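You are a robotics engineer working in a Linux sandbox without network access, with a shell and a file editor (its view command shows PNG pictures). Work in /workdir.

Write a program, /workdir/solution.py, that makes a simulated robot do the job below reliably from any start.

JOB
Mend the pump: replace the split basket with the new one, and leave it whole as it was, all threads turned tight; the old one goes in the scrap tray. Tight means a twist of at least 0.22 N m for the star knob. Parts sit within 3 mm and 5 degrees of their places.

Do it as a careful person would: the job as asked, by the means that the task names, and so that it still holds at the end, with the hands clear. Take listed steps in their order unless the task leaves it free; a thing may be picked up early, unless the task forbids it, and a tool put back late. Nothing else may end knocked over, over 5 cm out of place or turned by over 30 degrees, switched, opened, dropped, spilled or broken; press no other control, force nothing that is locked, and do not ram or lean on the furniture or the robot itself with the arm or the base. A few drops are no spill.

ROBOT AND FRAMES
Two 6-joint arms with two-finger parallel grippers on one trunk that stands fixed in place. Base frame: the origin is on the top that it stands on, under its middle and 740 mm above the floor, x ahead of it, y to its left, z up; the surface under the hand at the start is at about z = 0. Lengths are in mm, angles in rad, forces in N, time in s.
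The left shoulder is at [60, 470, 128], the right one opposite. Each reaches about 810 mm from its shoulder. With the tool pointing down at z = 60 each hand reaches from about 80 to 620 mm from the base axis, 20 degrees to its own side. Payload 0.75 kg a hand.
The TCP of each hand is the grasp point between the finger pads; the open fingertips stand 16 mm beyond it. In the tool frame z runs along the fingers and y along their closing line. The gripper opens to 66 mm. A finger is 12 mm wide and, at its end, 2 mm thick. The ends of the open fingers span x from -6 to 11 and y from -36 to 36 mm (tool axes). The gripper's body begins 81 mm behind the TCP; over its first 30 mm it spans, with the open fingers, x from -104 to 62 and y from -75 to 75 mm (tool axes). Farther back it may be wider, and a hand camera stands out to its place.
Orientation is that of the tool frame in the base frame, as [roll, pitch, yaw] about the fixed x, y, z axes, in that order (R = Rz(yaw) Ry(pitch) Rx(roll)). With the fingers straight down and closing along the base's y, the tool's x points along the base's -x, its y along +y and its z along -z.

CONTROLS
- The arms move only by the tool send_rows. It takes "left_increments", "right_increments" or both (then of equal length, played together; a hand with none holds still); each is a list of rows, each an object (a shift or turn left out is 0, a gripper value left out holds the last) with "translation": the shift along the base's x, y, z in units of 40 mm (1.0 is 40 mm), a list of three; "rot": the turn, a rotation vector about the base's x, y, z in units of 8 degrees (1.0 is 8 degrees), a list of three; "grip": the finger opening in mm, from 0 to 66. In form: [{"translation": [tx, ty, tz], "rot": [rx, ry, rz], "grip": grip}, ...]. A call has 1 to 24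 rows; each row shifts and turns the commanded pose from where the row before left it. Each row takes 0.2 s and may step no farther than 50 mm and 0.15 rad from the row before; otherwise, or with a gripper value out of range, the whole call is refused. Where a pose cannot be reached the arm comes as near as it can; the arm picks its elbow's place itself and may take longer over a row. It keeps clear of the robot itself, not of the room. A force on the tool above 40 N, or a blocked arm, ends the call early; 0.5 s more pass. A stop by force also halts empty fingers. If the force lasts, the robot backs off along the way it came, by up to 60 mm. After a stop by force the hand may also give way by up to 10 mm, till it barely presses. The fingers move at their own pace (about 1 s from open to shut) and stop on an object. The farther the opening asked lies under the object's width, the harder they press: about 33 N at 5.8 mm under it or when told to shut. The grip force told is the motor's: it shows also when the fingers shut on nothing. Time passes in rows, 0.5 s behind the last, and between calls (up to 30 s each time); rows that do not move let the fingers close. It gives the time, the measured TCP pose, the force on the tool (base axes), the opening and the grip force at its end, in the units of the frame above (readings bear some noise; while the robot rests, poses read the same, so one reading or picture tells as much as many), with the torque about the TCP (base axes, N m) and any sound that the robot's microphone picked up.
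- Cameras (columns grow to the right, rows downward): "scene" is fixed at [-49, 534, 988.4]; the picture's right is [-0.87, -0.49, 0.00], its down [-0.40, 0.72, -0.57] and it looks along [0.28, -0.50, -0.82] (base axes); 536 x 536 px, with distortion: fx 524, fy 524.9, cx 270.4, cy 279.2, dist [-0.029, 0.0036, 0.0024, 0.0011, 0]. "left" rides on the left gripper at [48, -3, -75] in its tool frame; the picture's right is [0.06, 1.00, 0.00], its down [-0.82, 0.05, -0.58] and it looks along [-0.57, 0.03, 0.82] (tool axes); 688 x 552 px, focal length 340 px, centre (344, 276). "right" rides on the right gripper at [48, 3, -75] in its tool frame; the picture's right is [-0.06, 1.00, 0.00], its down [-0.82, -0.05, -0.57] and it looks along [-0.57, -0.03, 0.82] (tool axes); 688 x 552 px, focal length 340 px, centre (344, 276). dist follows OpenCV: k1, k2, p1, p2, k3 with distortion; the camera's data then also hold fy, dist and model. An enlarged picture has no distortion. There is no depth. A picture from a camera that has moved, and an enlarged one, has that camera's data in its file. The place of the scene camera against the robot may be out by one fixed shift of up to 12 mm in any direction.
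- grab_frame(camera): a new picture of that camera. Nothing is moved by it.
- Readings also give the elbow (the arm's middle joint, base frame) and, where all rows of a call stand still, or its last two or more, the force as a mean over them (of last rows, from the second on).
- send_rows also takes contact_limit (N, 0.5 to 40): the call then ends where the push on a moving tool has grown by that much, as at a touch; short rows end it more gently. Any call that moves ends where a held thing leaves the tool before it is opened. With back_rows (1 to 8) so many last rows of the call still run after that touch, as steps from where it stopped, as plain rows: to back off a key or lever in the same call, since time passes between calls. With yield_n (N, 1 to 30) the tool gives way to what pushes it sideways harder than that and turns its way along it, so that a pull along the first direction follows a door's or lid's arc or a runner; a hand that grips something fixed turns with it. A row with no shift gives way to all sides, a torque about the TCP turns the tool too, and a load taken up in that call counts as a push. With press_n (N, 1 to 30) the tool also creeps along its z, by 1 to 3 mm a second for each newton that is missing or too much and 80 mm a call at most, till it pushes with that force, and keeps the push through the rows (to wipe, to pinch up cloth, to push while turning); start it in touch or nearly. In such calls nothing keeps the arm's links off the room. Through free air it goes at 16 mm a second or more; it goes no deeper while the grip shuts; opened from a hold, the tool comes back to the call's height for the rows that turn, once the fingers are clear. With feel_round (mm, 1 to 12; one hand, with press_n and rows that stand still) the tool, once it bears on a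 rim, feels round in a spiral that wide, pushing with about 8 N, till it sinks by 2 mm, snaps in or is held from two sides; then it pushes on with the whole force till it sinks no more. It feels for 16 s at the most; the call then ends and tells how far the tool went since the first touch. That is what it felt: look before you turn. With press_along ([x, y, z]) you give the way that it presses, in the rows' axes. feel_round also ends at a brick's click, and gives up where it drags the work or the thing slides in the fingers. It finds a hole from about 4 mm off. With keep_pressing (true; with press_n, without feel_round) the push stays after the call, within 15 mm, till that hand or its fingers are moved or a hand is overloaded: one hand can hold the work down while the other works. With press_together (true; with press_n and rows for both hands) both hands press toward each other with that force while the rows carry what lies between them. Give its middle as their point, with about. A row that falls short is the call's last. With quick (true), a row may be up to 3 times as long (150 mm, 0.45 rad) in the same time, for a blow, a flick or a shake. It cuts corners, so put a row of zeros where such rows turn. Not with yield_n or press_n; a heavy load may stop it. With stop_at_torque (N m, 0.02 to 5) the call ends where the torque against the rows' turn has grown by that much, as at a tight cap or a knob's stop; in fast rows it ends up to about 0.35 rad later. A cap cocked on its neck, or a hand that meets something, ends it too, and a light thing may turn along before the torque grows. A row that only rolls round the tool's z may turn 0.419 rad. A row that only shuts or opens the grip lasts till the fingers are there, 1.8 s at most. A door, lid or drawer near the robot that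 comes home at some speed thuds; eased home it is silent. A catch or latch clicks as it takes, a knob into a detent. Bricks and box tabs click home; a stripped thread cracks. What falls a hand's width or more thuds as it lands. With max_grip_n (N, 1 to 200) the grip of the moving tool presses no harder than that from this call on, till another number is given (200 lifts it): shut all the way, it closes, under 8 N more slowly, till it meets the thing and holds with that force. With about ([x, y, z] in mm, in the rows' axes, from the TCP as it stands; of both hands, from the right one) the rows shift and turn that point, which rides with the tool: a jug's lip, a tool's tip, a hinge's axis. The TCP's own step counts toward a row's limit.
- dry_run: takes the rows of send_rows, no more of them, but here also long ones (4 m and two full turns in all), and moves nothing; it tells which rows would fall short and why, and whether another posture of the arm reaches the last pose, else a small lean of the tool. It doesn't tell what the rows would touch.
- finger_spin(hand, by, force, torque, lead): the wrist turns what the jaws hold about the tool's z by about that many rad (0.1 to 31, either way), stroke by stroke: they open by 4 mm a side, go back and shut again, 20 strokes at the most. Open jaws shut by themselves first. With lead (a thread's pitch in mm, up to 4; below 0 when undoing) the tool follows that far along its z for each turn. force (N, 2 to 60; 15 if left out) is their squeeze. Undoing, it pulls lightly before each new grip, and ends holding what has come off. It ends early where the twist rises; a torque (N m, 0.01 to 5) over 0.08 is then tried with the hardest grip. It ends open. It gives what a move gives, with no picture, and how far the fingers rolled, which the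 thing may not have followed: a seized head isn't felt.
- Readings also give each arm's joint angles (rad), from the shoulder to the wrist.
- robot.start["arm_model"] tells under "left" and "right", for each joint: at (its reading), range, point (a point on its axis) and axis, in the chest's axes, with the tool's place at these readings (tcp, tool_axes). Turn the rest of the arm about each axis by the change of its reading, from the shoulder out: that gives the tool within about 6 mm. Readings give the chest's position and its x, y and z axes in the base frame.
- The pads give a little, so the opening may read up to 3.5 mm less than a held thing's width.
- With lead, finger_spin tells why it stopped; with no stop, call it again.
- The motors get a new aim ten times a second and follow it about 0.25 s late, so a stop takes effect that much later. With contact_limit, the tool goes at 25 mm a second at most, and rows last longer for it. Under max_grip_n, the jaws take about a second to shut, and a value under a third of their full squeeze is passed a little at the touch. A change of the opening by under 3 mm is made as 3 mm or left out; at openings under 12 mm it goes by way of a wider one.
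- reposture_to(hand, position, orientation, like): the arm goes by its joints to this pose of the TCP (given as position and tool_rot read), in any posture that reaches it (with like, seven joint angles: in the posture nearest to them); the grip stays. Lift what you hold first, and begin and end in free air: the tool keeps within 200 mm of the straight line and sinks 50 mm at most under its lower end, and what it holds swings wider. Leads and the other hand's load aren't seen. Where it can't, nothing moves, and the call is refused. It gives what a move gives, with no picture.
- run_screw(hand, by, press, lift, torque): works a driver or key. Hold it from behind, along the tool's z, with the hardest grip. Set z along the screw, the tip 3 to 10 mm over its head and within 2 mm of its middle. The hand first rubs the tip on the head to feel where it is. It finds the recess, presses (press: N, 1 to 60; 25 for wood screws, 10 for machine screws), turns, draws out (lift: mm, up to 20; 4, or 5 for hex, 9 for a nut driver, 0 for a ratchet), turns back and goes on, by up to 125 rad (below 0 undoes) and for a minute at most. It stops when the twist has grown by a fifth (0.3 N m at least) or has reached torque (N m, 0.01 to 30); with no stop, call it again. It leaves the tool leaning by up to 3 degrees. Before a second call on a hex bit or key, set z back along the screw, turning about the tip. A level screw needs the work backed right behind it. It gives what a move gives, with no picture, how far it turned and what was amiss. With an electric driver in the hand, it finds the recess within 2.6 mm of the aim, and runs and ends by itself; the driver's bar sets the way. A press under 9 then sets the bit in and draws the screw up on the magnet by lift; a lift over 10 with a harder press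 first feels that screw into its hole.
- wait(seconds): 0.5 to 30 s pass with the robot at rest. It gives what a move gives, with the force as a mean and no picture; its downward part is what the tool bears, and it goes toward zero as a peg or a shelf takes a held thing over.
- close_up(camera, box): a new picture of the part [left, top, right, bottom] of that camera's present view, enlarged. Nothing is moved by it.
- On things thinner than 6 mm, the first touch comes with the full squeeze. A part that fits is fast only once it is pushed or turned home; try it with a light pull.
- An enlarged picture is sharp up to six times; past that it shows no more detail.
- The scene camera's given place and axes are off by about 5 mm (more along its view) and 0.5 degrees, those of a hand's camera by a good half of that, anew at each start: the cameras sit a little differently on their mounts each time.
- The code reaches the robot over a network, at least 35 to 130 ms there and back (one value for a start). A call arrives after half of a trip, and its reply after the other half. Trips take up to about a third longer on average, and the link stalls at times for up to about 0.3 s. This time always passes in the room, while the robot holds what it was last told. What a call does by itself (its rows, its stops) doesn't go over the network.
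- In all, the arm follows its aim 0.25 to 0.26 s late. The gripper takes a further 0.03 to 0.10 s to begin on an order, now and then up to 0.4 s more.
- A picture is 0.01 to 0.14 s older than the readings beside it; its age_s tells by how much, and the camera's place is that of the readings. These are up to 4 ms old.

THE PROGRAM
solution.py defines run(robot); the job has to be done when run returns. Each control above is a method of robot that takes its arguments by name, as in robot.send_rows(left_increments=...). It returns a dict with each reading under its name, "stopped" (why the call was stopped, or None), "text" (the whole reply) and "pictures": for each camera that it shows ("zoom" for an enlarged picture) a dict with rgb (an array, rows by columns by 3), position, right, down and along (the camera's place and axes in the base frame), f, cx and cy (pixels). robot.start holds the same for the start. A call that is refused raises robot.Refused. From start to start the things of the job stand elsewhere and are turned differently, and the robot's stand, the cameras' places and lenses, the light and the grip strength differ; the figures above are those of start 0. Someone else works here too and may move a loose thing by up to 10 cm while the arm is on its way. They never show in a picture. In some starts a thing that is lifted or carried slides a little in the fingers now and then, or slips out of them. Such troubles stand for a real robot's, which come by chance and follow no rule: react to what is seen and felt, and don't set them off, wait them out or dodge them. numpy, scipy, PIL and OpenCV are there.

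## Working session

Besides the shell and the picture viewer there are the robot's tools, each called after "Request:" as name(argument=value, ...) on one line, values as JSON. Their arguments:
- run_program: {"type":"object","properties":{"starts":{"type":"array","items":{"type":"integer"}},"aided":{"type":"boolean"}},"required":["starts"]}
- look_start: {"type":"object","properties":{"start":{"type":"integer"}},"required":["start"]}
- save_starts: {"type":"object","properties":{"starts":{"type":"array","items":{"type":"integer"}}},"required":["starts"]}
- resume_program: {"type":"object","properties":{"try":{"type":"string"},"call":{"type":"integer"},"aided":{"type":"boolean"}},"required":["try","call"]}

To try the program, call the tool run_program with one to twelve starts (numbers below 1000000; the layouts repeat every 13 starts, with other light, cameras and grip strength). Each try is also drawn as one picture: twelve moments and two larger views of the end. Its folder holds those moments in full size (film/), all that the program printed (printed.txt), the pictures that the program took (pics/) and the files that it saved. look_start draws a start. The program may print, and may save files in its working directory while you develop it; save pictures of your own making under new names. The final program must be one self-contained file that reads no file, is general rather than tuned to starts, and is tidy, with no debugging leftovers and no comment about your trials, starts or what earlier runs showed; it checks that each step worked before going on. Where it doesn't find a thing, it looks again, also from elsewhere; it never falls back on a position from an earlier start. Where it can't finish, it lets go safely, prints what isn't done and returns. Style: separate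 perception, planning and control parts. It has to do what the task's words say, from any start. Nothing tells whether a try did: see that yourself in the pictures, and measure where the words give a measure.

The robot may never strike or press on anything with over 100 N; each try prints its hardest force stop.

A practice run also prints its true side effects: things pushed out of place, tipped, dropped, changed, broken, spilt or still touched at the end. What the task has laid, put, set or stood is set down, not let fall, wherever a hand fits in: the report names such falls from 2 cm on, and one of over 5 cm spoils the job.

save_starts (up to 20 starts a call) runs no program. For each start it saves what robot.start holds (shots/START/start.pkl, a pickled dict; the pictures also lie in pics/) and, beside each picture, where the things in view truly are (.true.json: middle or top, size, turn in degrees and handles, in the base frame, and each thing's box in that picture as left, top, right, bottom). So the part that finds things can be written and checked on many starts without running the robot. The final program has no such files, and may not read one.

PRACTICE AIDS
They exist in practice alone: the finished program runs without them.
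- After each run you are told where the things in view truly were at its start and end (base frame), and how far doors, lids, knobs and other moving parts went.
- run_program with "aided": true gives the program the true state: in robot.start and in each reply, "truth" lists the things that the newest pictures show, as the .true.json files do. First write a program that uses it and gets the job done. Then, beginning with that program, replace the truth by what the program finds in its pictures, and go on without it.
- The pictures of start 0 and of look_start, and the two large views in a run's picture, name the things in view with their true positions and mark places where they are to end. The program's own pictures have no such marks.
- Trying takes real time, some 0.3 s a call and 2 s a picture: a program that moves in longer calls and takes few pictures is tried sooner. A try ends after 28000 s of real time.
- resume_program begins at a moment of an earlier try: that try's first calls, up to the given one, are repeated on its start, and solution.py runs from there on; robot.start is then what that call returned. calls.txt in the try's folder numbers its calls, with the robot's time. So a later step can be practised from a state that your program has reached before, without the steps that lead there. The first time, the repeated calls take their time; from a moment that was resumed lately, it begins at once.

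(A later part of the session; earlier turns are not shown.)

```bash
cd /workdir && ls runs/037_start145 runs/037_start163 && tail -40 runs/037_start145/notes.txt | cut -c1-220 && echo ------- && tail -50 runs/037_start163/notes.txt | cut -c1-220
```

```text
runs/037_start145:
calls.txt
ck
drives.pkl
film
film.png
fits.pkl
log.pkl
notes.txt
pics
printed.txt
solution.py

runs/037_start163:
calls.txt
ck
drives.pkl
film
film.png
fits.pkl
log.pkl
notes.txt
pics
printed.txt
solution.py
 335     # find star knob
 336       swept left 1 p [298.2 470.3 346.1] [-1.8  0.3  1.1 -0.  -0.2 -0.4] F [0.4, -0.5, 0.2] tw -0.01 w 66.0 0.0
 338      swept right 1 p [ 140.9 -268.1  220.9] [ 0.2 -0.6  1.4  0.4 -0.4 -0.3] F [0.2, -2.4, -0.9] tw -0.01 w 51.6 0.0
 339       match right (12, 5) 0.90/88 [-0.7 -0.9  1.2  0.   0.2 -2. ] pic 57
 339      ->  [  99.1 -260.5    0.   159.5    0. ] err [ 9.6  0.8 -0.2 -0.1 -3.4  0.8]
 339     star knob believed [  99.1 -260.5   13.4  159.5    0. ] true [([93.0, -257.0, 15.0], 158.0, 0), ([235.0, 80.0, 15.0], -80.0, 0)]
 339     # find clamp bar
 340      swept right 1 p [  99.  -141.5  208.1] [ 1.4  1.3 -1.4 -0.2 -0.2 -0.4] F [0.9, 1.0, -0.9] tw -0.01 w 51.6 0.2
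 341       match right (12, 5) 1.00/112 [-2.6 -0.8  0.1  0.   0.1  0.2] pic 58
 341      ->  [  97.8 -119.3    0.  -156.     0. ] err [ 5.4  3.8  1.3  1.3 -3.1  1.1]
 341     clamp bar believed [  97.8 -119.3    7.  -156.     0. ] true [([93.0, -117.0, 7.0], -157.0, 0)]
 341     # find strainer lid
 342       swept right 1 p [ 300.5 -468.6  346.6] [ 0.5  1.4  1.6 -0.  -0.7 -0.3] F [-1.0, 0.2, -0.6] tw 0.03 w 51.6 0.0
 343      swept left 1 p [113.9 187.7 246. ] [-1.2  1.9 -0.4 -0.2 -0.1 -0.1] F [-1.4, 0.0, -0.8] tw 0.02 w 66.0 0.0
 344       match left (12, 5) 0.99/160 [-0.2 -2.3  1.6 -0.3 -0.2  0. ] pic 59
 344      ->  [ 119.4  160.6    0.  -109.5    0. ] err [ 3.   1.3 -0.9  0.9 -0.1  1.6]
 344     strainer lid believed [ 119.4  160.6   25.5 -109.5    0. ] true [([116.0, 164.0, 26.0], -111.0, 0)]
 344     # find new basket
 345       swept left 1 p [299.8 470.1 346.2] [-0.2  0.1  1.2 -0.1 -0.2  0. ] F [0.8, -1.1, -0.2] tw 0.01 w 66.0 0.1
 346      swept right 1 p [ 244.3 -370.2  322.7] [-0.9  0.7  1.2  0.3 -0.7  0.1] F [-1.0, -0.4, 0.0] tw 0.01 w 51.6 0.0
 347      match right (12, 5) 0.94/159 [ 3.3 -4.9 -0.  -0.   0.1 -0.2] pic 60
 347       match right (12, 5) 0.94/159 [ 3.3 -4.9 -0.  -0.   0.1 -0.2] pic 60
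 347      ->  [ 270.1 -364.1    0.    89.3    0. ] err [ 9.  -3.1  0.5 -1.8 -2.6 -0.2]
 347     new basket believed [ 270.1 -364.1   63.    89.3    0. ] true [([264.0, -365.0, 64.0], 88.0, 0)]
 347     # find scrap tray
 348       swept right 1 p [ 302.6 -469.9  344.4] [ 2.6  0.1 -0.6  0.2  0.4 -0.1] F [2.2, -0.9, 2.1] tw 0.01 w 51.6 0.1
 349      swept left 2 p [383.8 204.8 232.9] [-0.5  1.6  2.5 -0.1 -0.4  0.1] F [-3.4, 2.8, -3.0] tw -0.00 w 66.0 0.1
 350       match left (12, 5) 0.97/73 [-1.4  0.2 -2.9  0.2 -0.  -0.1] pic 61
 350      ->  [401.8 187.3   0.    1.4   0. ] err [0.4 2.1 1.5 0.7 0.4 1.6]
 350     scrap tray believed [401.8 187.3  17.5   1.4   0. ] true [([400.0, 185.0, 4.0], -90.0, None), ([400.0, 185.0, 18.0], -90.0, 0)]
 351      swept left 1 p [141.3 244.3 347.1] [-0.7 -0.2  2.1 -0.3 -0.1 -0.1] F [0.4, -0.1, -0.7] tw -0.02 w 66.0 0.1
 354      swept left 1 p [255.9 333.8 345.7] [-0.6  1.4  0.7  0.3  0.   0.2] F [-0.2, 1.1, -2.3] tw -0.02 w 66.0 0.0
 357      swept left 1 p [301.9 469.8 345.9] [ 1.9 -0.2  0.9  0.1 -0.2 -0.3] F [2.3, -0.4, 2.5] tw -0.00 w 66.0 0.1
 360      swept right 1 p [ 143.2 -245.8  345.8] [ 1.1 -1.3  0.8  0.3 -0.3 -0.6] F [-0.1, -2.9, -3.5] tw 0.01 w 51.6 0.0
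 363      swept right 1 p [ 258.2 -331.5  344.1] [ 1.6  0.9 -0.9  0.   0.3  0.3] F [1.2, 0.1, 1.8] tw 0.02 w 51.6 0.1
 366      swept right 1 p [ 298.5 -468.9  343.3] [-1.5  1.1 -1.7 -0.3 -0.3 -0.1] F [-2.4, -0.5, -2.8] tw 0.00 w 51.6 0.0
 368     !! Failure plan no hand can bring the split basket to the tray
 368  FAILED Failure('no hand can bring the split basket to the tray')
 368  # EMPTY HAND
 369  END t 925.1 real 915
-------
 194     WATCH star knob [ 169. -131.  237.] -> [ 175. -150.   20.] -108.0 90
 194   # TRACK star knob
 194    # SEARCH star knob
 195     swept right 1 p [ 216.7 -247.8  311.2] [ 1.8 -0.2 -0.2 -0.2  0.  -0.2] F [0.3, 0.8, -0.2] tw 0.02 w 65.5 0.0
 196     sightings [ 246.7 -202.1    0. ] 250 pic 42 0.65/153 [ 173.  -140.3   10.2 -102.7   59.5] | 0.64/157 [ 180.2 -150.3   22.   139.8   60.7] | 0.58/159 [ 173.6 -143.9   17.2 -156.6   86.1]
 197      swept right 1 p [ 158.9 -175.1  253.7] [-2.   0.6 -0.3 -0.3  0.1 -0.3] F [-0.5, 0.3, -0.6] tw -0.01 w 65.5 0.0
 198       match right (1.5, 0.5) 0.86/243 [ 0.8  0.9  0.3  0.1 -0.2  0.2] pic 43
 198      ->  [224.9 -66.9   0.  -40.6   0. ] err [ 7.5 -5.2 -2.  -2.2 -1.2  0.3]
 198      sightings [ 173.  -140.3   10.2] 100 pic 43 0.61/152 [ 173.5 -143.5   13.6  -96.7   53.5] | 0.60/150 [ 179.5 -152.    24.8  144.6   56.6] | 0.55/132 [ 181.  -141.9    6.2 -177.1  175.9]
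 198      fit free 0.66/151 [-0.7  0.2 -0.7 -1.7  5.8 -0.1] pic 43
 198      fit free 0.61/150 [-0.1 -0.3  2.   0.6 -0.4  0. ] pic 43
 198      fit free 0.52/129 [ 0.7  0.4 -3.1  0.7  1.7  2.8] pic 43
 198      fit free 0.57/149 [  3.   10.3 -23.7  -0.8   1.1 -19.6] pic 43
 198     INSPECT True 0.66 fallen
 198     star knob believed [ 172.8 -143.3   12.9 -103.4   53.2] true [([175.0, -150.0, 20.0], -108.0, 90), ([253.0, 104.0, 15.0], -96.0, 0)]
 198   star knob believed [ 172.8 -143.3   12.9 -103.4   53.2] true [([175.0, -150.0, 20.0], -108.0, 90), ([253.0, 104.0, 15.0], -96.0, 0)]
 199     # find pump
 200      swept right 1 p [ 206.3 -113.9  370.9] [ 0.2 -1.1  0.7 -0.1  0.   0. ] F [-1.4, -2.4, -4.6] tw 0.05 w 65.5 0.0
 201       match right (1.5, 0.5) 0.88/307 [ 0.2  0.2  0.1 -0.  -0.  -0. ] pic 45
 201      ->  [225.  -66.7   0.  -40.6   0. ] err [ 7.7 -5.  -3.2 -2.3 -1.1 -0.4]
 201     pump [225.  -66.7   0.  -40.6   0. ] true [([222.0, -66.0, 184.0], -39.0, 0)] [([278.0, -112.0, 117.0], -39.0, 0)]
 201     # find star knob
 202       swept right 1 p [ 299.7 -469.6  345.1] [-0.2  0.5  0.1 -0.1  0.   0. ] F [0.9, 0.1, 1.4] tw 0.02 w 65.5 0.1
 203      swept left 1 p [246.7 122.6 220.5] [-1.9  0.7 -1.9  0.2  0.  -0.3] F [-1.3, 3.2, -2.6] tw 0.01 w 55.9 0.0
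 204       match left (12, 5) 0.81/89 [-1.4  0.2  0.7 -0.1 -0.  -0.2] pic 46
 204      ->  [259.  100.4   0.  -97.2   0. ] err [ 0.8 -6.6  1.6 -3.3  2.3  1.1]
 204     star knob believed [259.  100.4  13.4 -97.2   0. ] true [([175.0, -150.0, 20.0], -108.0, 90), ([253.0, 104.0, 15.0], -96.0, 0)]
 204     # find new basket
 205       swept left 1 p [300.4 470.2 345.8] [ 0.5  0.3  0.8  0.  -0.6 -0.3] F [-1.1, 0.6, -0.9] tw -0.01 w 55.9 0.1
 206      swept right 1 p [ 357.  -452.7  320.9] [ 1.8  1.  -0.6 -0.   0.1 -0.2] F [2.4, -0.6, 1.5] tw -0.04 w 65.5 0.1
 207      match right (12, 5) 0.88/160 [ 0.   0.6 -0.5  0.   0.   0. ] pic 47
 207       match right (12, 5) 0.88/160 [ 0.   0.6 -0.5  0.   0.   0. ] pic 47
 207      ->  [ 379.7 -451.9    0.    77.8    0. ] err [-2.6 -7.6 -0.8 -1.9  1.5 -0.1]
 207     new basket believed [ 379.7 -451.9   63.    77.8    0. ] true [([382.0, -446.0, 64.0], 80.0, 0)]
 207     # find scrap tray
 208       swept right 1 p [ 299.6 -470.4  345.7] [-0.3 -0.3  0.7  0.1  0.1 -0. ] F [1.9, 0.8, -0.1] tw -0.05 w 65.5 0.0
 209      swept left 2 p [382.8 199.2 228.4] [ 0.   0.9 -2.   0.2  0.  -0.3] F [-0.3, 1.7, 0.6] tw -0.04 w 55.9 0.0
 210       match left (12, 5) 1.00/75 [ 4.6 -0.8 -0.9 -0.   0.   0.1] pic 48
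 210      ->  [406.1 181.7   0.   -1.1   0. ] err [ 4.2 -6.8  1.9 -3.9  0.9  0.9]
 210     scrap tray believed [406.1 181.7  17.5  -1.1   0. ] true [([400.0, 185.0, 4.0], -90.0, None), ([400.0, 185.0, 18.0], -90.0, 0)]
 211      swept left 1 p [141.3 244.7 344.7] [-0.7  0.4 -0.3 -0.4 -0.  -0.3] F [-0.5, 0.5, 1.9] tw 0.01 w 55.9 0.0
 214      swept left 1 p [257.4 332.1 347.7] [ 0.9 -0.1  2.7 -0.5 -0.6  0.2] F [0.0, 0.8, 1.1] tw 0.01 w 55.9 0.0
 217      swept left 1 p [300.6 469.3 343.4] [ 0.7 -0.6 -1.6 -0.1 -0.1 -0.4] F [-0.4, 0.4, 1.3] tw 0.00 w 55.9 0.0
 220      swept right 1 p [ 142.6 -245.6  344.8] [ 0.7 -1.  -0.2  0.1  0.  -0.3] F [-0.3, -0.5, -1.0] tw -0.03 w 65.5 0.1
 223      swept right 1 p [ 256.8 -332.   344.1] [ 0.4  0.5 -0.9 -0.1  0.2 -0.2] F [1.2, 1.0, 1.8] tw 0.01 w 65.5 0.0
 226      swept right 1 p [ 299.5 -469.1  344.7] [-0.4  1.  -0.3 -0.2  0.1  0.1] F [-0.4, -0.5, 1.1] tw 0.03 w 65.5 0.1
 228     !! Failure plan no hand can bring the star knob to the table
 228  FAILED Failure('no hand can bring the star knob to the table')
 228  # EMPTY HAND
 229  END t 622.0 real 651
```

```bash
cd /workdir && cat src/h_plan.py
```

```text
# =============================================================================
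# Planning: holds, places and routes.  A hold is a part's pose in the tool's frame.
# =============================================================================

APPROACH = 35.0     # the straight way into a grasp, along the fingers
MARGIN = 25.0       # what the hand keeps clear of things by, where it can
LEAST_GAP = 10.0
LEAST_EASE = 0.3
LEAST_SWING = 45 * DEG
CAMERA = np.array([48.0, 0.0, -75.0])   # about where it sits, in the tool's frame
ANYWHERE, SEAT, TRAY_PLACE = "table", "seat", "tray"


@lru_cache
def hand_points(opening):
    """Points on the fingers, the gripper's body and the wrist, in the tool's frame."""
    shape = box((-30, -75, -125), (30, 75, -81)) + box((-104, -35, -135), (70, 35, -81)) + cylinder(42, -230, -125)
    shape += box((35, -25, -81), (70, 25, -62))
    for low_x, high_x, thick, low_z, high_z in ((-6, 11, 4, 4, 16), (-15, 16, 17, -20, 4), (-29, 21, 36, -81, -20)):
        shape += box((low_x, opening / 2, low_z), (high_x, opening / 2 + thick, high_z))
        shape += box((low_x, -opening / 2 - thick, low_z), (high_x, -opening / 2, high_z))
    return shape.skin(26)


def opening_for(part):
    return part.width + 17


def pad_of(kind):
    """The point of the tool that takes a part's handle; a knob's is on the wrist's axis."""
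    return np.array([0.0 if kind is STAR_KNOB else 2.5, 0.0, kind.depth])


def grasp_of(kind, frame, axes):
    """The tool pose, with these axes, that takes a part at frame by its handle."""
    return pose(transform(frame, UP * kind.handle) - axes @ pad_of(kind), axes)


def hold_for(kind, heading, tilt):
    return inverse(grasp_of(kind, np.eye(4), pointing(heading, tilt)))


def usual_holds(part, outward, on_pump):
    """Holds on a standing part; outward is the heading, in its frame, away from the arm."""
    on_stud = on_pump and part.kind is STAR_KNOB
    turns = (0,) if on_stud else (0, -30, 30, -60, 60, -90, 90)
    headings = (0.0, math.pi) if part.flat else [outward + turn * DEG for turn in turns]
    tilts = range(0, 41, 2 if on_stud else 4)
    return [hold_for(part.kind, heading, tilt * DEG) for heading in headings for tilt in tilts]


def rescue_holds(part):
    """Holds from all round on a fallen part, as deep as the hand stays clear of it and of what it lies on."""
    frame, shape, hand = part.frame, part.kind.whole, hand_points(opening_for(part))
    floor = transform(frame, shape.skin(8))[:, 2].min()
    steps = int(np.clip(lean_of(frame) / DEG + 24, 40, 176) / 8)
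    headings = (0.0, math.pi) if part.flat else bearing(-frame[2, :3]) + np.arange(12) * TURN / 12
    offsets = (0, -32, 32, -64, 64) if part.kind is CLAMP_BAR else (0,)
    for heading, step, offset in product(headings, range(-steps, steps + 1), offsets):
        deepest = hold_for(part.kind, heading, step * 8 * DEG) @ pose((offset, 0, 0))
        holds = [shifted(deepest, UP * back) for back in range(0, 15 - part.kind.depth, 3)]
        yield from [hold for hold in holds if transform(frame @ inverse(hold), hand)[:, 2].min() > floor + 1.5
                    and shape.gap(within(hold, hand)).min() > 0][:1]


def tilt_of(hold):
    """How far the fingers lean from the held part's axis."""
    return math.acos(np.clip(-hold[2, 2], -1, 1))


def stance(kind, hold):
    """How a held part meets the table at the origin: upright, or leaning as far as it takes to keep the hand up."""
    body, behind = hand_points(kind.width), upright(0, 0, 0, -bearing(-hold[2, :3]))
    for lean in range(0, 121, 4):
        frame = inverse(behind) @ kind.resting(-lean) @ behind if lean else np.eye(4)
        if transform(frame @ inverse(hold), body[body[:, 2] < -30])[:, 2].min() > LEAST_GAP + 2:
            break
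    return frame


def backed(tool, distance=APPROACH):
    return shifted(tool, -distance * tool[:3, 2])


def level_axes(tool):
    """Upright axes with y under the fingers' closing line."""
    return turn_z(bearing(tool[:3, 1]) - TURN / 4)


def hangs_straight(axes):
    return -axes[2, 2] > math.cos(3 * DEG)


def lift_for(part, on_pump):
    """How far a part goes straight up from its place before it is free."""
    if not on_pump:
        return 60.0 if part.kind is STRAINER_BASKET else 40.0
    return (RIM_Z + 28 if part.kind is STRAINER_BASKET else STUD_TOP + 13) - part.seat[2, 3]


@dataclass
class Carry:
    """A way to take a part: with which arm, how held, to which goal, and to which spot if it is to change hands."""
    cost: float
    side: str
    hold: np.ndarray
    goal: str
    relay: np.ndarray = None


class Planner:
    def __init__(self, world, chains):
        self.world, self.chains = world, chains

    # --- single poses ---

    def rest_pose(self, side, swing=0.0, radius=240.0):
        """Up and out of the way, swung by so much toward the middle."""
        shoulder = self.chains[side].shoulder
        heading = -math.copysign(swing, shoulder[1])
        return pose(shoulder * (1, 1, 0) + turn_z(heading) @ (radius, 0, 345), pointing(heading, 5 * DEG))

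    def gaps(self, side, q, cloud, obstacles):
        """How far the forearm, and a cloud of points, stay off the obstacles and off the unknown areas."""
        forearm = self.chains[side].forearm(q)
        return np.array([min(gap(cloud).min(), gap(forearm).min() - ARM_RADIUS)
                         for gap in (obstacles.gap, self.world.table.clearance)])

    def look_poses(self, side, point, distance):
        """Poses from which the hand's camera sees point past the fingers, from about that far, best first."""
        chain, things = self.chains[side], self.world.things()
        heading, obstacles, hidden = bearing(point - chain.shoulder), things + NO_GO, []
        for turn, farther in product((0, 90, -90, 150, -150), (0, 50, 100, 160, -50)):
            ray = np.array([-math.sin(15 * DEG), 0, math.cos(15 * DEG)])
            for tilt in range(0, 61, 5):
                axes = pointing(heading + turn * DEG, tilt * DEG)
                tool = pose(point - axes @ (CAMERA + (distance + farther) * ray), axes)
                cloud = transform(tool, hand_points(OPEN))
                if chain.ease(tool) > 0.6 and self.gaps(side, chain.angles(tool), cloud, obstacles).min() > MARGIN:
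                    if things.hides(transform(tool, CAMERA), point[None] - 45 * axes @ ray).any():
                        hidden.append(tool)
                    else:
                        yield tool
                    break
        yield from hidden

    def raised(self, side, tool, rise):
        """The tool pose so much higher, leaning outward as far as its reach demands, or None."""
        chain = self.chains[side]
        axis = np.cross(tool[:3, 3] - chain.shoulder, UP)
        for lean in range(0, 31, 5):
            higher = nudge(np.r_[UP * rise, axis / length(axis) * lean * DEG], tool[:3, 3]) @ tool
            if chain.ease(higher) > LEAST_EASE:
                return higher
        return None

    def swing(self, side, frame, axes):
        """How far the tool can turn either way, from these axes, about a knob on its stud."""
        if hangs_straight(axes):
            return 2.6
        top = levelled(frame, KNOB_Z + THREAD)
        for turn in range(80, 0, -5):
            ends = [grasp_of(STAR_KNOB, top, turn_z(s * turn * DEG) @ axes) for s in (-1, 1)]
            if all(self.chains[side].ease(end) > 0.55 for end in ends):
                return turn * DEG
        return 0.0

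    # --- holds and places ---

    def strain(self, side, part, frame, hold, on_pump, obstacles):
        """How awkward it is to have a part so held at frame, or None; less need be spared once it is in the hand."""
        chain, tool, held = self.chains[side], frame @ inverse(hold), self.world.frame_of(part) is None
        ease = min(chain.ease(t) for t in (tool, shifted(tool, UP * lift_for(part, on_pump)), backed(tool)))
        if ease < (0 if held else LEAST_EASE):
            return None
        if on_pump and part.kind is STAR_KNOB and not held and self.swing(side, frame, tool[:3, :3]) < LEAST_SWING:
            return None
        hand = hand_points(opening_for(part))
        points, tips, q = transform(tool, hand), hand[:, 2] >= -30, chain.angles(tool)
        gap, leeway = self.gaps(side, q, points[~tips], obstacles)
        gap = min(gap, obstacles.gap(points[tips]).min() + LEAST_GAP * part.fallen, points[~tips, 2].min(),
                  PUMP.gap(within(self.world.pump, points[~tips])).min())
        if gap < (4 if held else LEAST_GAP):
            return None
        return 14 * (1 - ease) + 3 * abs(q[5]) + 6 * abs(q[3]) + max(0.0, MARGIN - gap) + max(0.0, MARGIN - leeway)

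    def obstacles_for(self, part, on_pump):
        """What the whole hand has to keep clear of at a part; on the pump, the fingertips may come near that."""
        return NO_GO + (self.world.loose([part]) if on_pump else self.world.things(part))

    def holds(self, side, part, frame, on_pump):
        """The holds in which an arm can take a part at frame, as (cost, hold), best first."""
        obstacles, outward = self.obstacles_for(part, on_pump), bearing(frame[:3, 3] - self.chains[side].shoulder)
        found = []
        for hold in rescue_holds(part) if part.fallen else usual_holds(part, outward - yaw_of(frame), on_pump):
            strain = self.strain(side, part, frame, hold, on_pump, obstacles)
            if strain is not None:
                tilt = max(tilt_of(hold), tilt_of(frame @ inverse(hold))) / DEG
                offset = length(transform(hold, UP * part.kind.handle) - pad_of(part.kind))
                found.append((strain + tilt * (2 if part.kind is STAR_KNOB else 0.7) + 0.4 * offset, hold))
        return sorted(found, key=lambda option: option[0])

    def facing(self, side, position, hold, turns):
        """Frames at position in which the hand points outward, but for the turns (degrees)."""
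        outward = bearing(position - self.chains[side].shoulder) - bearing(-hold[0, :3])
        return [upright(*position, outward + turn * DEG) for turn in turns]

    def spots(self, side, part):
        """Bare places on the table for a part, as (cost, position), best first."""
        world, radius = self.world, np.abs(part.kind.shape.edges[:, :2]).max()
        reach = 0.5 * radius if part.kind is CLAMP_BAR else radius
        places = world.table.grid[::5, ::5].reshape(-1, 3)
        room = np.minimum(world.table.room(places), world.taken(part).gap(places + UP * 10) - 15) - reach
        out = np.linalg.norm((places - self.chains[side].shoulder)[:, :2], axis=1)
        excess = [(70 - room) / 2.5, (120 - places[:, 0]) / 8, (np.abs(places[:, 1]) - 430) / 12,
                  (130 - ROBOT.gap(places + UP * 150)) / 4, (130 - world.table.clearance(places)) / 4]
        from_pump = np.linalg.norm(places - world.pump[:3, 3], axis=1)
        cost = np.abs(out - 360) / 12 + from_pump / 60 + np.maximum(excess, 0).sum(0)
        order = [i for i in np.argsort(cost) if room[i] > 14 and 190 < out[i] < 640]
        return [(cost[i], places[i]) for i in order]

    def with_room(self, part, frames):
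        """Those of the frames at which a part stands on bare table, clear of everything else."""
        skin = part.kind.shape.skin() * (1, 1, 0)
        points = np.array([transform(frame, skin) for frame in frames])
        free = (self.world.table.room(points).min(1) > 12) & (self.world.taken(part).gap(points + UP * 10).min(1) > 28)
        return [frame for frame, is_free in zip(frames, free) if is_free]

    def places(self, side, part, hold, goal):
        """Where a held part can go, as (cost, frame), best first."""
        world, kind = self.world, part.kind
        obstacles = self.obstacles_for(part, goal == SEAT)
        if goal == SEAT:
            seat = world.pump @ part.seat
            if kind is STAR_KNOB:
                groups = [[(0.0, frame) for frame in self.facing(side, seat[:3, 3], hold, (0,))]]
            else:
                turns, cost = ((0, 180), 4.0) if kind.flat else (range(0, 360, 30), 25.0)
                groups = [[(cost if turn else 0.0, seat @ upright(0, 0, 0, turn * DEG)) for turn in turns]]
        elif goal == TRAY_PLACE:
            groups = [[(abs(x) + abs(y), frame) for x in (0, -12, 12) for y in (0, -12, 12) for frame in
                       self.facing(side, transform(world.tray.frame, (x, y, TRAY_FLOOR)), hold, range(-90, 91, 30))]]
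        else:
            if world.old.mount is not None:
                obstacles += BASKET.placed(world.tray.frame)
            spots = ([] if part.berth is None else [(0.0, part.berth[:3, 3])]) + self.spots(side, part)[:150]
            standing = stance(kind, hold)
            groups = ([(cost, frame @ standing) for frame in
                       self.with_room(part, self.facing(side, spot, hold, range(-90, 91, 30)))]
                      for cost, spot in spots)
        found = []
        for group in groups:
            strains = [(cost, frame, self.strain(side, part, frame, hold, goal == SEAT, obstacles))
                       for cost, frame in group]
            found += [(cost + strain, frame) for cost, frame, strain in strains if strain is not None]
            if len(found) > 25:
                break
        return sorted(found, key=lambda option: option[0])

    def direct(self, part, frame, on_pump, goal, sides):
        """The best way to bring a part from frame to goal in one hold, or None."""
        best, most = None, 2 if goal == ANYWHERE and not part.fallen else None
        for side in sides:
            for cost, hold in self.holds(side, part, frame, on_pump)[:most]:
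                if best is not None and cost >= best.cost:
                    break
                places = self.places(side, part, hold, goal)
                if places:
                    total = cost + places[0][0] * (0.5 if goal == ANYWHERE else 1.0)
                    if best is None or total < best.cost:
                        best = Carry(total, side, hold, goal)
        return best

    def carry(self, part, goal):
        """The best way to bring a part to goal, or None; one that has fallen or changes hands goes by the table."""
        frame, on_pump, goal = self.world.frame_of(part), part.mount is not None, ANYWHERE if part.fallen else goal
        best = self.direct(part, frame, on_pump, goal, self.chains)
        if goal == ANYWHERE or (best is not None and best.cost < 55):
            return best
        end = self.world.pump @ part.seat if goal == SEAT else self.world.tray.frame
        for second in self.chains:
            if self.direct(part, end, goal == SEAT, goal, [second]) is None:
                continue
            for first in self.chains:
                for relay in islice(self.relays(part, frame, on_pump, first, second, goal), 6):
                    if best is None or relay.cost < best.cost:
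                        best = relay
                    if relay.cost < 70:
                        break
        return best

    def relays(self, part, frame, on_pump, first, second, goal):
        """Ways for one arm to bring a part to a spot from which the second can take it to goal."""
        holds, obstacles = self.holds(first, part, frame, on_pump)[:8], self.obstacles_for(part, False)
        shoulders = [self.chains[side].shoulder for side in (first, second)]
        spots = sorted(self.spots(first, part), key=lambda s: s[0] / 4 + max(length(s[1] - p) for p in shoulders) / 10)
        for _, spot in spots[:40 if holds else 0]:
            for place in self.with_room(part, [upright(*spot, turn * DEG) for turn in range(0, 360, 30)]):
                strains = [(cost, hold, self.strain(first, part, place, hold, False, obstacles))
                           for cost, hold in holds]
                ways = [(cost + strain, hold) for cost, hold, strain in strains if strain is not None]
                onward = self.direct(part, place, False, goal, [second]) if ways else None
                if onward is not None:
                    cost, hold = min(ways, key=lambda way: way[0])
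                    yield Carry(30 + max(cost, onward.cost), first, hold, ANYWHERE, place)
                    break

    def keep_berths(self):
        """Keep places on the table for what changes hands or comes off; tells whether there is room for all."""
        world = self.world
        for part in world.parts:
            part.berth = None
        parked = [(part, ANYWHERE) for part in [world.lid, world.bar] + world.knobs]
        for part, goal in [(world.old, TRAY_PLACE), (world.new, SEAT)] + parked:
            way = self.carry(part, goal)
            if way is None:
                return False
            part.berth = self.places(way.side, part, way.hold, goal)[0][1] if goal == ANYWHERE else way.relay
        return True

    # --- routes ---

    def route(self, side, start, goal, points, obstacles):
        """Tool poses between which the arm can go by its joints from start to goal, or None.

        points are those of the hand and its load, in the tool's frame.
        """
        chain = self.chains[side]

        def gaps(q):
            """From the known things and from the unknown areas; and where the tool is."""
            tool = chain.tool(q)
            cloud = transform(tool, points)
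            room = self.gaps(side, q, cloud, obstacles)
            return np.minimum(room, (min(cloud[:, 2].min() + 8, chain.elbow_room(q)), np.inf)), tool[:3, 3]

        nodes = [start, goal]
        for end in (start, goal):
            nodes += [self.raised(side, end, rise) for rise in (40, 90, 150, 220, 300) if end[2, 3] + rise < 520]
            for rise in (0, 70):
                nodes += [self.raised(side, shifted(end, turn_z(turn * DEG) @ (100, 0, 0)), rise)
                          for turn in range(0, 360, 45)]
        nodes = [node for node in nodes if node is not None]
        postures = np.array([chain.angles(node) for node in nodes])
        ends = [gaps(q) for q in postures[:2]]

        def toll(q):
            """What it costs to pass through a posture that comes near things."""
            room, place = gaps(q)
            near_ends = [at_end - (1.5, 6) + 0.3 * length(place - end) for at_end, end in ends]
            due = np.min([(MARGIN, MARGIN)] + near_ends, axis=0)
            return np.inf if room[0] < min(due[0], LEAST_GAP) else np.maximum(due - room, 0) @ (300, 150)

        lengths = np.linalg.norm((postures[:, None] - postures) * [400, 450, 350, 100, 150, 30], axis=-1) + 60
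        costs, checked = lengths + [toll(q) for q in postures], set()
        while True:
            before = dijkstra(costs, indices=0, return_predecessors=True)[1]
            if before[1] < 0:
                return None
            order = [1]
            while order[0] != 0:
                order.insert(0, before[order[0]])
            legs = [leg for leg in zip(order, order[1:]) if leg not in checked]
            if not legs:
                return [nodes[i] for i in order[1:]]
            a, b = legs[0]
            costs[a, b] += max(map(toll, np.linspace(postures[a], postures[b], 3 + int(lengths[a, b] / 22))[1:-1]))
            checked.add((a, b))
```

```bash
cd /workdir; cat dev/x.py | head -150
```

```text
# ---------------- dev harness ----------------
import pickle,time,os,traceback,functools,glob
np.set_printoptions(precision=1,suppress=True,linewidth=220)
G=globals()
class Rec:
    """logs calls; keeps notes in a file instead of stdout"""
    def __init__(s,robot):
        s.r=robot;s.start=robot.start;s.Refused=robot.Refused;s.log=[];s.truth=robot.start.get('truth');s.n=0;s.pics=0;s.t=robot.start.get('t',0);s.known={}
    def __getattr__(s,name):
        f=getattr(s.r,name)
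        def g(**k):
            s.n+=1
            try: r=f(**k)
            except s.Refused as e:
                note('REFUSED',name,e);raise
            s.t=r.get('t',s.t)
            if r.get('pictures'): s.pics+=1
            if 'truth' in r:s.truth=r['truth']
            if 'truth' in r: watch(s,r)
            s.log.append((s.n,name,k,{a:(b if a!='pictures' else {c:{x:y for x,y in p.items() if x!='rgb'} for c,p in b.items()}) for a,b in r.items()}))
            extra=[l for l in r['text'].split('\n') if l and not l.startswith(('left_','right_','t:','chest','taken','left joints allow','right joints allow','hardest press','stops so far'))]
            if extra and name!='grab_frame' and name!='close_up': note('   REPLY',name,extra)
            return r
        return g
    def save(s): pickle.dump(s.log,open('log.pkl','wb'))
def watch(s,r):
    T=r['truth'];T=T['things'] if isinstance(T,dict) else T;job=JOB[0]
    held=[h.part.name for h in job.hands.values() if h.part is not None] if job else []
    for t in T:
        if 'centre' not in t or t['name'] in held:continue
        old=s.known.setdefault(t['name'],[]);c=np.array(t['centre'])
        near=min(old,key=lambda o:length(o-c),default=None)
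        if near is None or length(near-c)>6:
            if near is not None: note('WATCH',t['name'],near,'->',c,t['yaw'],t.get('tilt'))
            old.append(c)
NOTE=open('notes.txt','w');REC=[None];JOB=[None];DEPTH=[0]
def note(*a): print(f'{REC[0].n if REC[0] else 0:4d}',' '*DEPTH[0],*a,file=NOTE,flush=True)
def tthings(name):
    T=REC[0].truth or []
    if isinstance(T,dict): T=T['things']
    return [t for t in T if t['name']==name]
def tinfo(name): return [(t.get('centre',t.get('top')),t['yaw'],t.get('tilt')) for t in tthings(name)]
def d6(d): return np.r_[d[:3],np.degrees(d[3:])]
def brief(f): return None if f is None else np.r_[f[:3,3],math.degrees(yaw_of(f)),math.degrees(lean_of(f))]
def show(a,tag,goal=None):
    note(tag,'p',a.tool[:3,3],'' if goal is None else d6(difference(a.tool,goal)),'F',a.reading('force'),'tw %.2f'%a.twist,'w',a.opening,a.reading('finger_force'))
class Pk(pickle.Pickler):
    def persistent_id(s,o):
        if o is REC[0]: return '@robot'
        if isinstance(o,(type,Kind,Shape)):
            for k,v in G.items():
                if v is o and (not isinstance(o,type) or o.__module__==Job.__module__): return k
class Up(pickle.Unpickler):
    def persistent_load(s,k): return REC[0] if k=='@robot' else G[k]
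def dump(obj,path):
    with open(path,'wb') as f: Pk(f).dump(obj)
def checkpoint(tag):
    os.makedirs('ck',exist_ok=True);dump((REC[0].n,JOB[0]),f'ck/{REC[0].n:04d}_{tag}.pkl')
def trace(cls,name,after=None,before=None):
    f=getattr(cls,name)
    @functools.wraps(f)
    def g(s,*a,**k):
        if before: before(s,*a,**k)
        DEPTH[0]+=1
        try: r=f(s,*a,**k)
        except (Mishap,Failure) as e:
            if not getattr(e,'told',0): e.told=1;note('!!',type(e).__name__,name,e)
            raise
        finally: DEPTH[0]-=1
        if after: after(s,r,*a,**k)
        return r
    setattr(cls,name,g)
FITS=[]
def keepfit(tag,view,shape,frame,fit,others):
    FITS.append((REC[0].n,REC[0].pics,tag,view.frame.copy(),np.packbits(view.cover<400),shape,frame,fit.frame,fit.support,fit.count,list(others)))
_fit_part=fit_part
def fit_part(view,kind,frame,doubt,pivot,others=(),radius=15):
    f=_fit_part(view,kind,frame,doubt,pivot,others,radius);keepfit('part',view,kind.shape,frame,f,others)
    note('fit part %.2f/%d'%(f.support,f.count),d6(difference(f.frame,frame)),'pic',REC[0].pics);return f
def _m(s,r,view,shape,frame,drift,others=()):
    keepfit('match',view,shape,frame,r[0],others);note('match',s.side,drift,'%.2f/%d'%(r[0].support,r[0].count),d6(difference(r[0].frame,frame)),'pic',REC[0].pics)
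trace(Arm,'match',_m)
trace(Arm,'locate',lambda s,r,*a,**k:note('-> ',brief(r),'err',d6(s.error.at(s.q,s.load))))
trace(Arm,'calibrate',lambda s,r,*a:note('calibrate',s.side,r,s.mount[:3,3]))
trace(Arm,'settle',lambda s,r,goal,*a,**k:show(s,'settled',goal))
trace(Arm,'sweep',lambda s,r,goals,*a,**k:show(s,f'swept {s.side} {len(goals)}',goals[-1]))
trace(Arm,'send')
DRIVES=[]
_drive=Arm.drive
def drive(s,postures,free=True,**o):
    s.sync();q0=s.q;a0=s.chain.angles(s.aim);st=s.friction.state.copy();aims=[];send=s.send
    def spy(steps,*a,**k):
        p=s.aim
        for x in steps: p=nudge(x,p[:3,3])@p;aims.append(s.chain.angles(p))
        return send(steps,*a,**k)
    s.send=spy
    try: return _drive(s,postures,free,**o)
    finally:
        del s.send;DRIVES.append(dict(n=REC[0].n,side=s.side,q0=q0,a0=a0,due=postures[-1],aims=np.array(aims),q=s.q,free=free,load=s.load,state=st,burden=s.chain.burden(s.q)))
Arm.drive=drive
def _believed(s,r,part,*a,**k):
    f=s.world.frame_of(part)
    note(part.name,'believed',None if f is None else brief(f@pose(UP*part.kind.shape.edges[:,2].max()/2)),'true',tinfo(part.name))
trace(Hand,'see_closely',_believed)
trace(Knobwork,'look',lambda s,r:(_believed(s,r,s.knob),note('pump true',tinfo('pool pump'))))
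trace(Hand,'see_hold',lambda s,r,view:note('held',s.part.name,brief(s.arm.tool@s.hold@pose(UP*s.part.kind.shape.edges[:,2].max()/2)),'true',tinfo(s.part.name),'hold',s.hold[:3,3]))
trace(Knobwork,'stroke',lambda s,r,turn,*a:(show(s.arm,'stroke %.2f -> %.2f %s z%.1f'%(turn,r[0],r[1],s.knob.mount[2,3]),s.grasp(s.turn))))
trace(Hand,'clasp',lambda s,r,*a:show(s.arm,'clasp'))
trace(Hand,'lift',lambda s,r,*a:show(s.arm,'lifted'))
trace(Hand,'lower',lambda s,r,frame,beyond:show(s.arm,'lowered %.1f'%r,s.over(frame,0)))
trace(Knobwork,'comes_off',lambda s,r,*a:show(s.arm,'comes_off %s'%r))
for _n in('screw','tighten','unscrew'): trace(Knobwork,_n,before=(lambda n:lambda s,*a,**k:note('#',n,'swing %.2f'%s.swing))(_n))
for _n in('take','set_down','fit_on','reach','travel'): trace(Hand,_n,before=(lambda n:lambda s,*a,**k:n=='travel' or note('#',n,s.side))(_n))
trace(Scout,'find',_believed,lambda s,part,*a:note('# find',part.name))
trace(Scout,'find_pump',lambda s,r,*a:note('pump',brief(s.world.pump),'true',tinfo('strainer lid'),tinfo('pool pump')),lambda s,*a:note('# find pump'))
trace(Job,'plan',lambda s,r,part,goal:note('plan',r.side,'tilt %.0f cost %.0f'%(math.degrees(math.acos(min(1,-r.hold[2,2])))*np.sign(1e-9-r.hold[0,2]),r.cost),brief(r.relay)))
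trace(Job,'is_seated',lambda s,r,part:(note('seated',r,brief(part.mount)),_believed(s,r,part)))
trace(Job,'is_in_tray',lambda s,r,part:note('in tray',r))
trace(Job,'empty_hand',before=lambda s,part:(note('# EMPTY HAND'),checkpoint('mishap')))
trace(Scout,'track',_believed,lambda s,part:note('# TRACK',part.name))
trace(Scout,'sees_on_pump',lambda s,r,part:note('on pump',r))
trace(Scout,'search',before=lambda s,part:note('# SEARCH',part.name))
trace(Scout,'sightings',lambda s,r,view,part,c,half:note('sightings',c,half,'pic',REC[0].pics,' | '.join('%.2f/%d %s'%(g.support,g.count,brief(g.frame@pose(part.kind.middle))) for g in r[:3])))
trace(Scout,'inspect',lambda s,r,part,p,sup:(note('INSPECT',r>=sup,'%.2f'%r,'mount' if part.mount is not None else 'fallen' if part.fallen else 'standing'),_believed(s,r,part)))
_fit_freely=fit_freely
def fit_freely(view,kind,frame,others,radius):
    f=_fit_freely(view,kind,frame,others,radius);keepfit('free',view,kind.whole,frame,f,others)
    note('fit free %.2f/%d'%(f.support,f.count),d6(difference(f.frame@pose(kind.middle),frame@pose(kind.middle))),'pic',REC[0].pics);return f
_followed=followed
def followed(view,news,shape,period,proof,frame,taken,others):
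    r=_followed(view,news,shape,period,proof,frame,taken,others)
    if r is not frame: note('FOLLOWED',len(shape.edges),brief(frame),'->',brief(r),'pic',REC[0].pics)
    return r
_roll=Arm.roll
def roll(s,angle,*a,**k):
    r=_roll(s,angle,*a,**k)
    if abs(angle-.03)<1e-9: note('tw %.2f'%s.twist)
    return r
Arm.roll=roll
_run=run
def _b(s,part,goal):
    checkpoint(part.name.replace(' ','_')+'_'+goal);note('=====',part.name,goal,'t',REC[0].t,'real %.0f'%(time.time()-T0))
trace(Job,'bring',before=_b)
trace(Job,'carry')
T0=time.time()
def fresh(R):
    JOB[0]=Job(R);return JOB[0]
def resume(R,path):
    with open(glob.glob(path)[0],'rb') as f: R.n,JOB[0]=Up(f).load()
```

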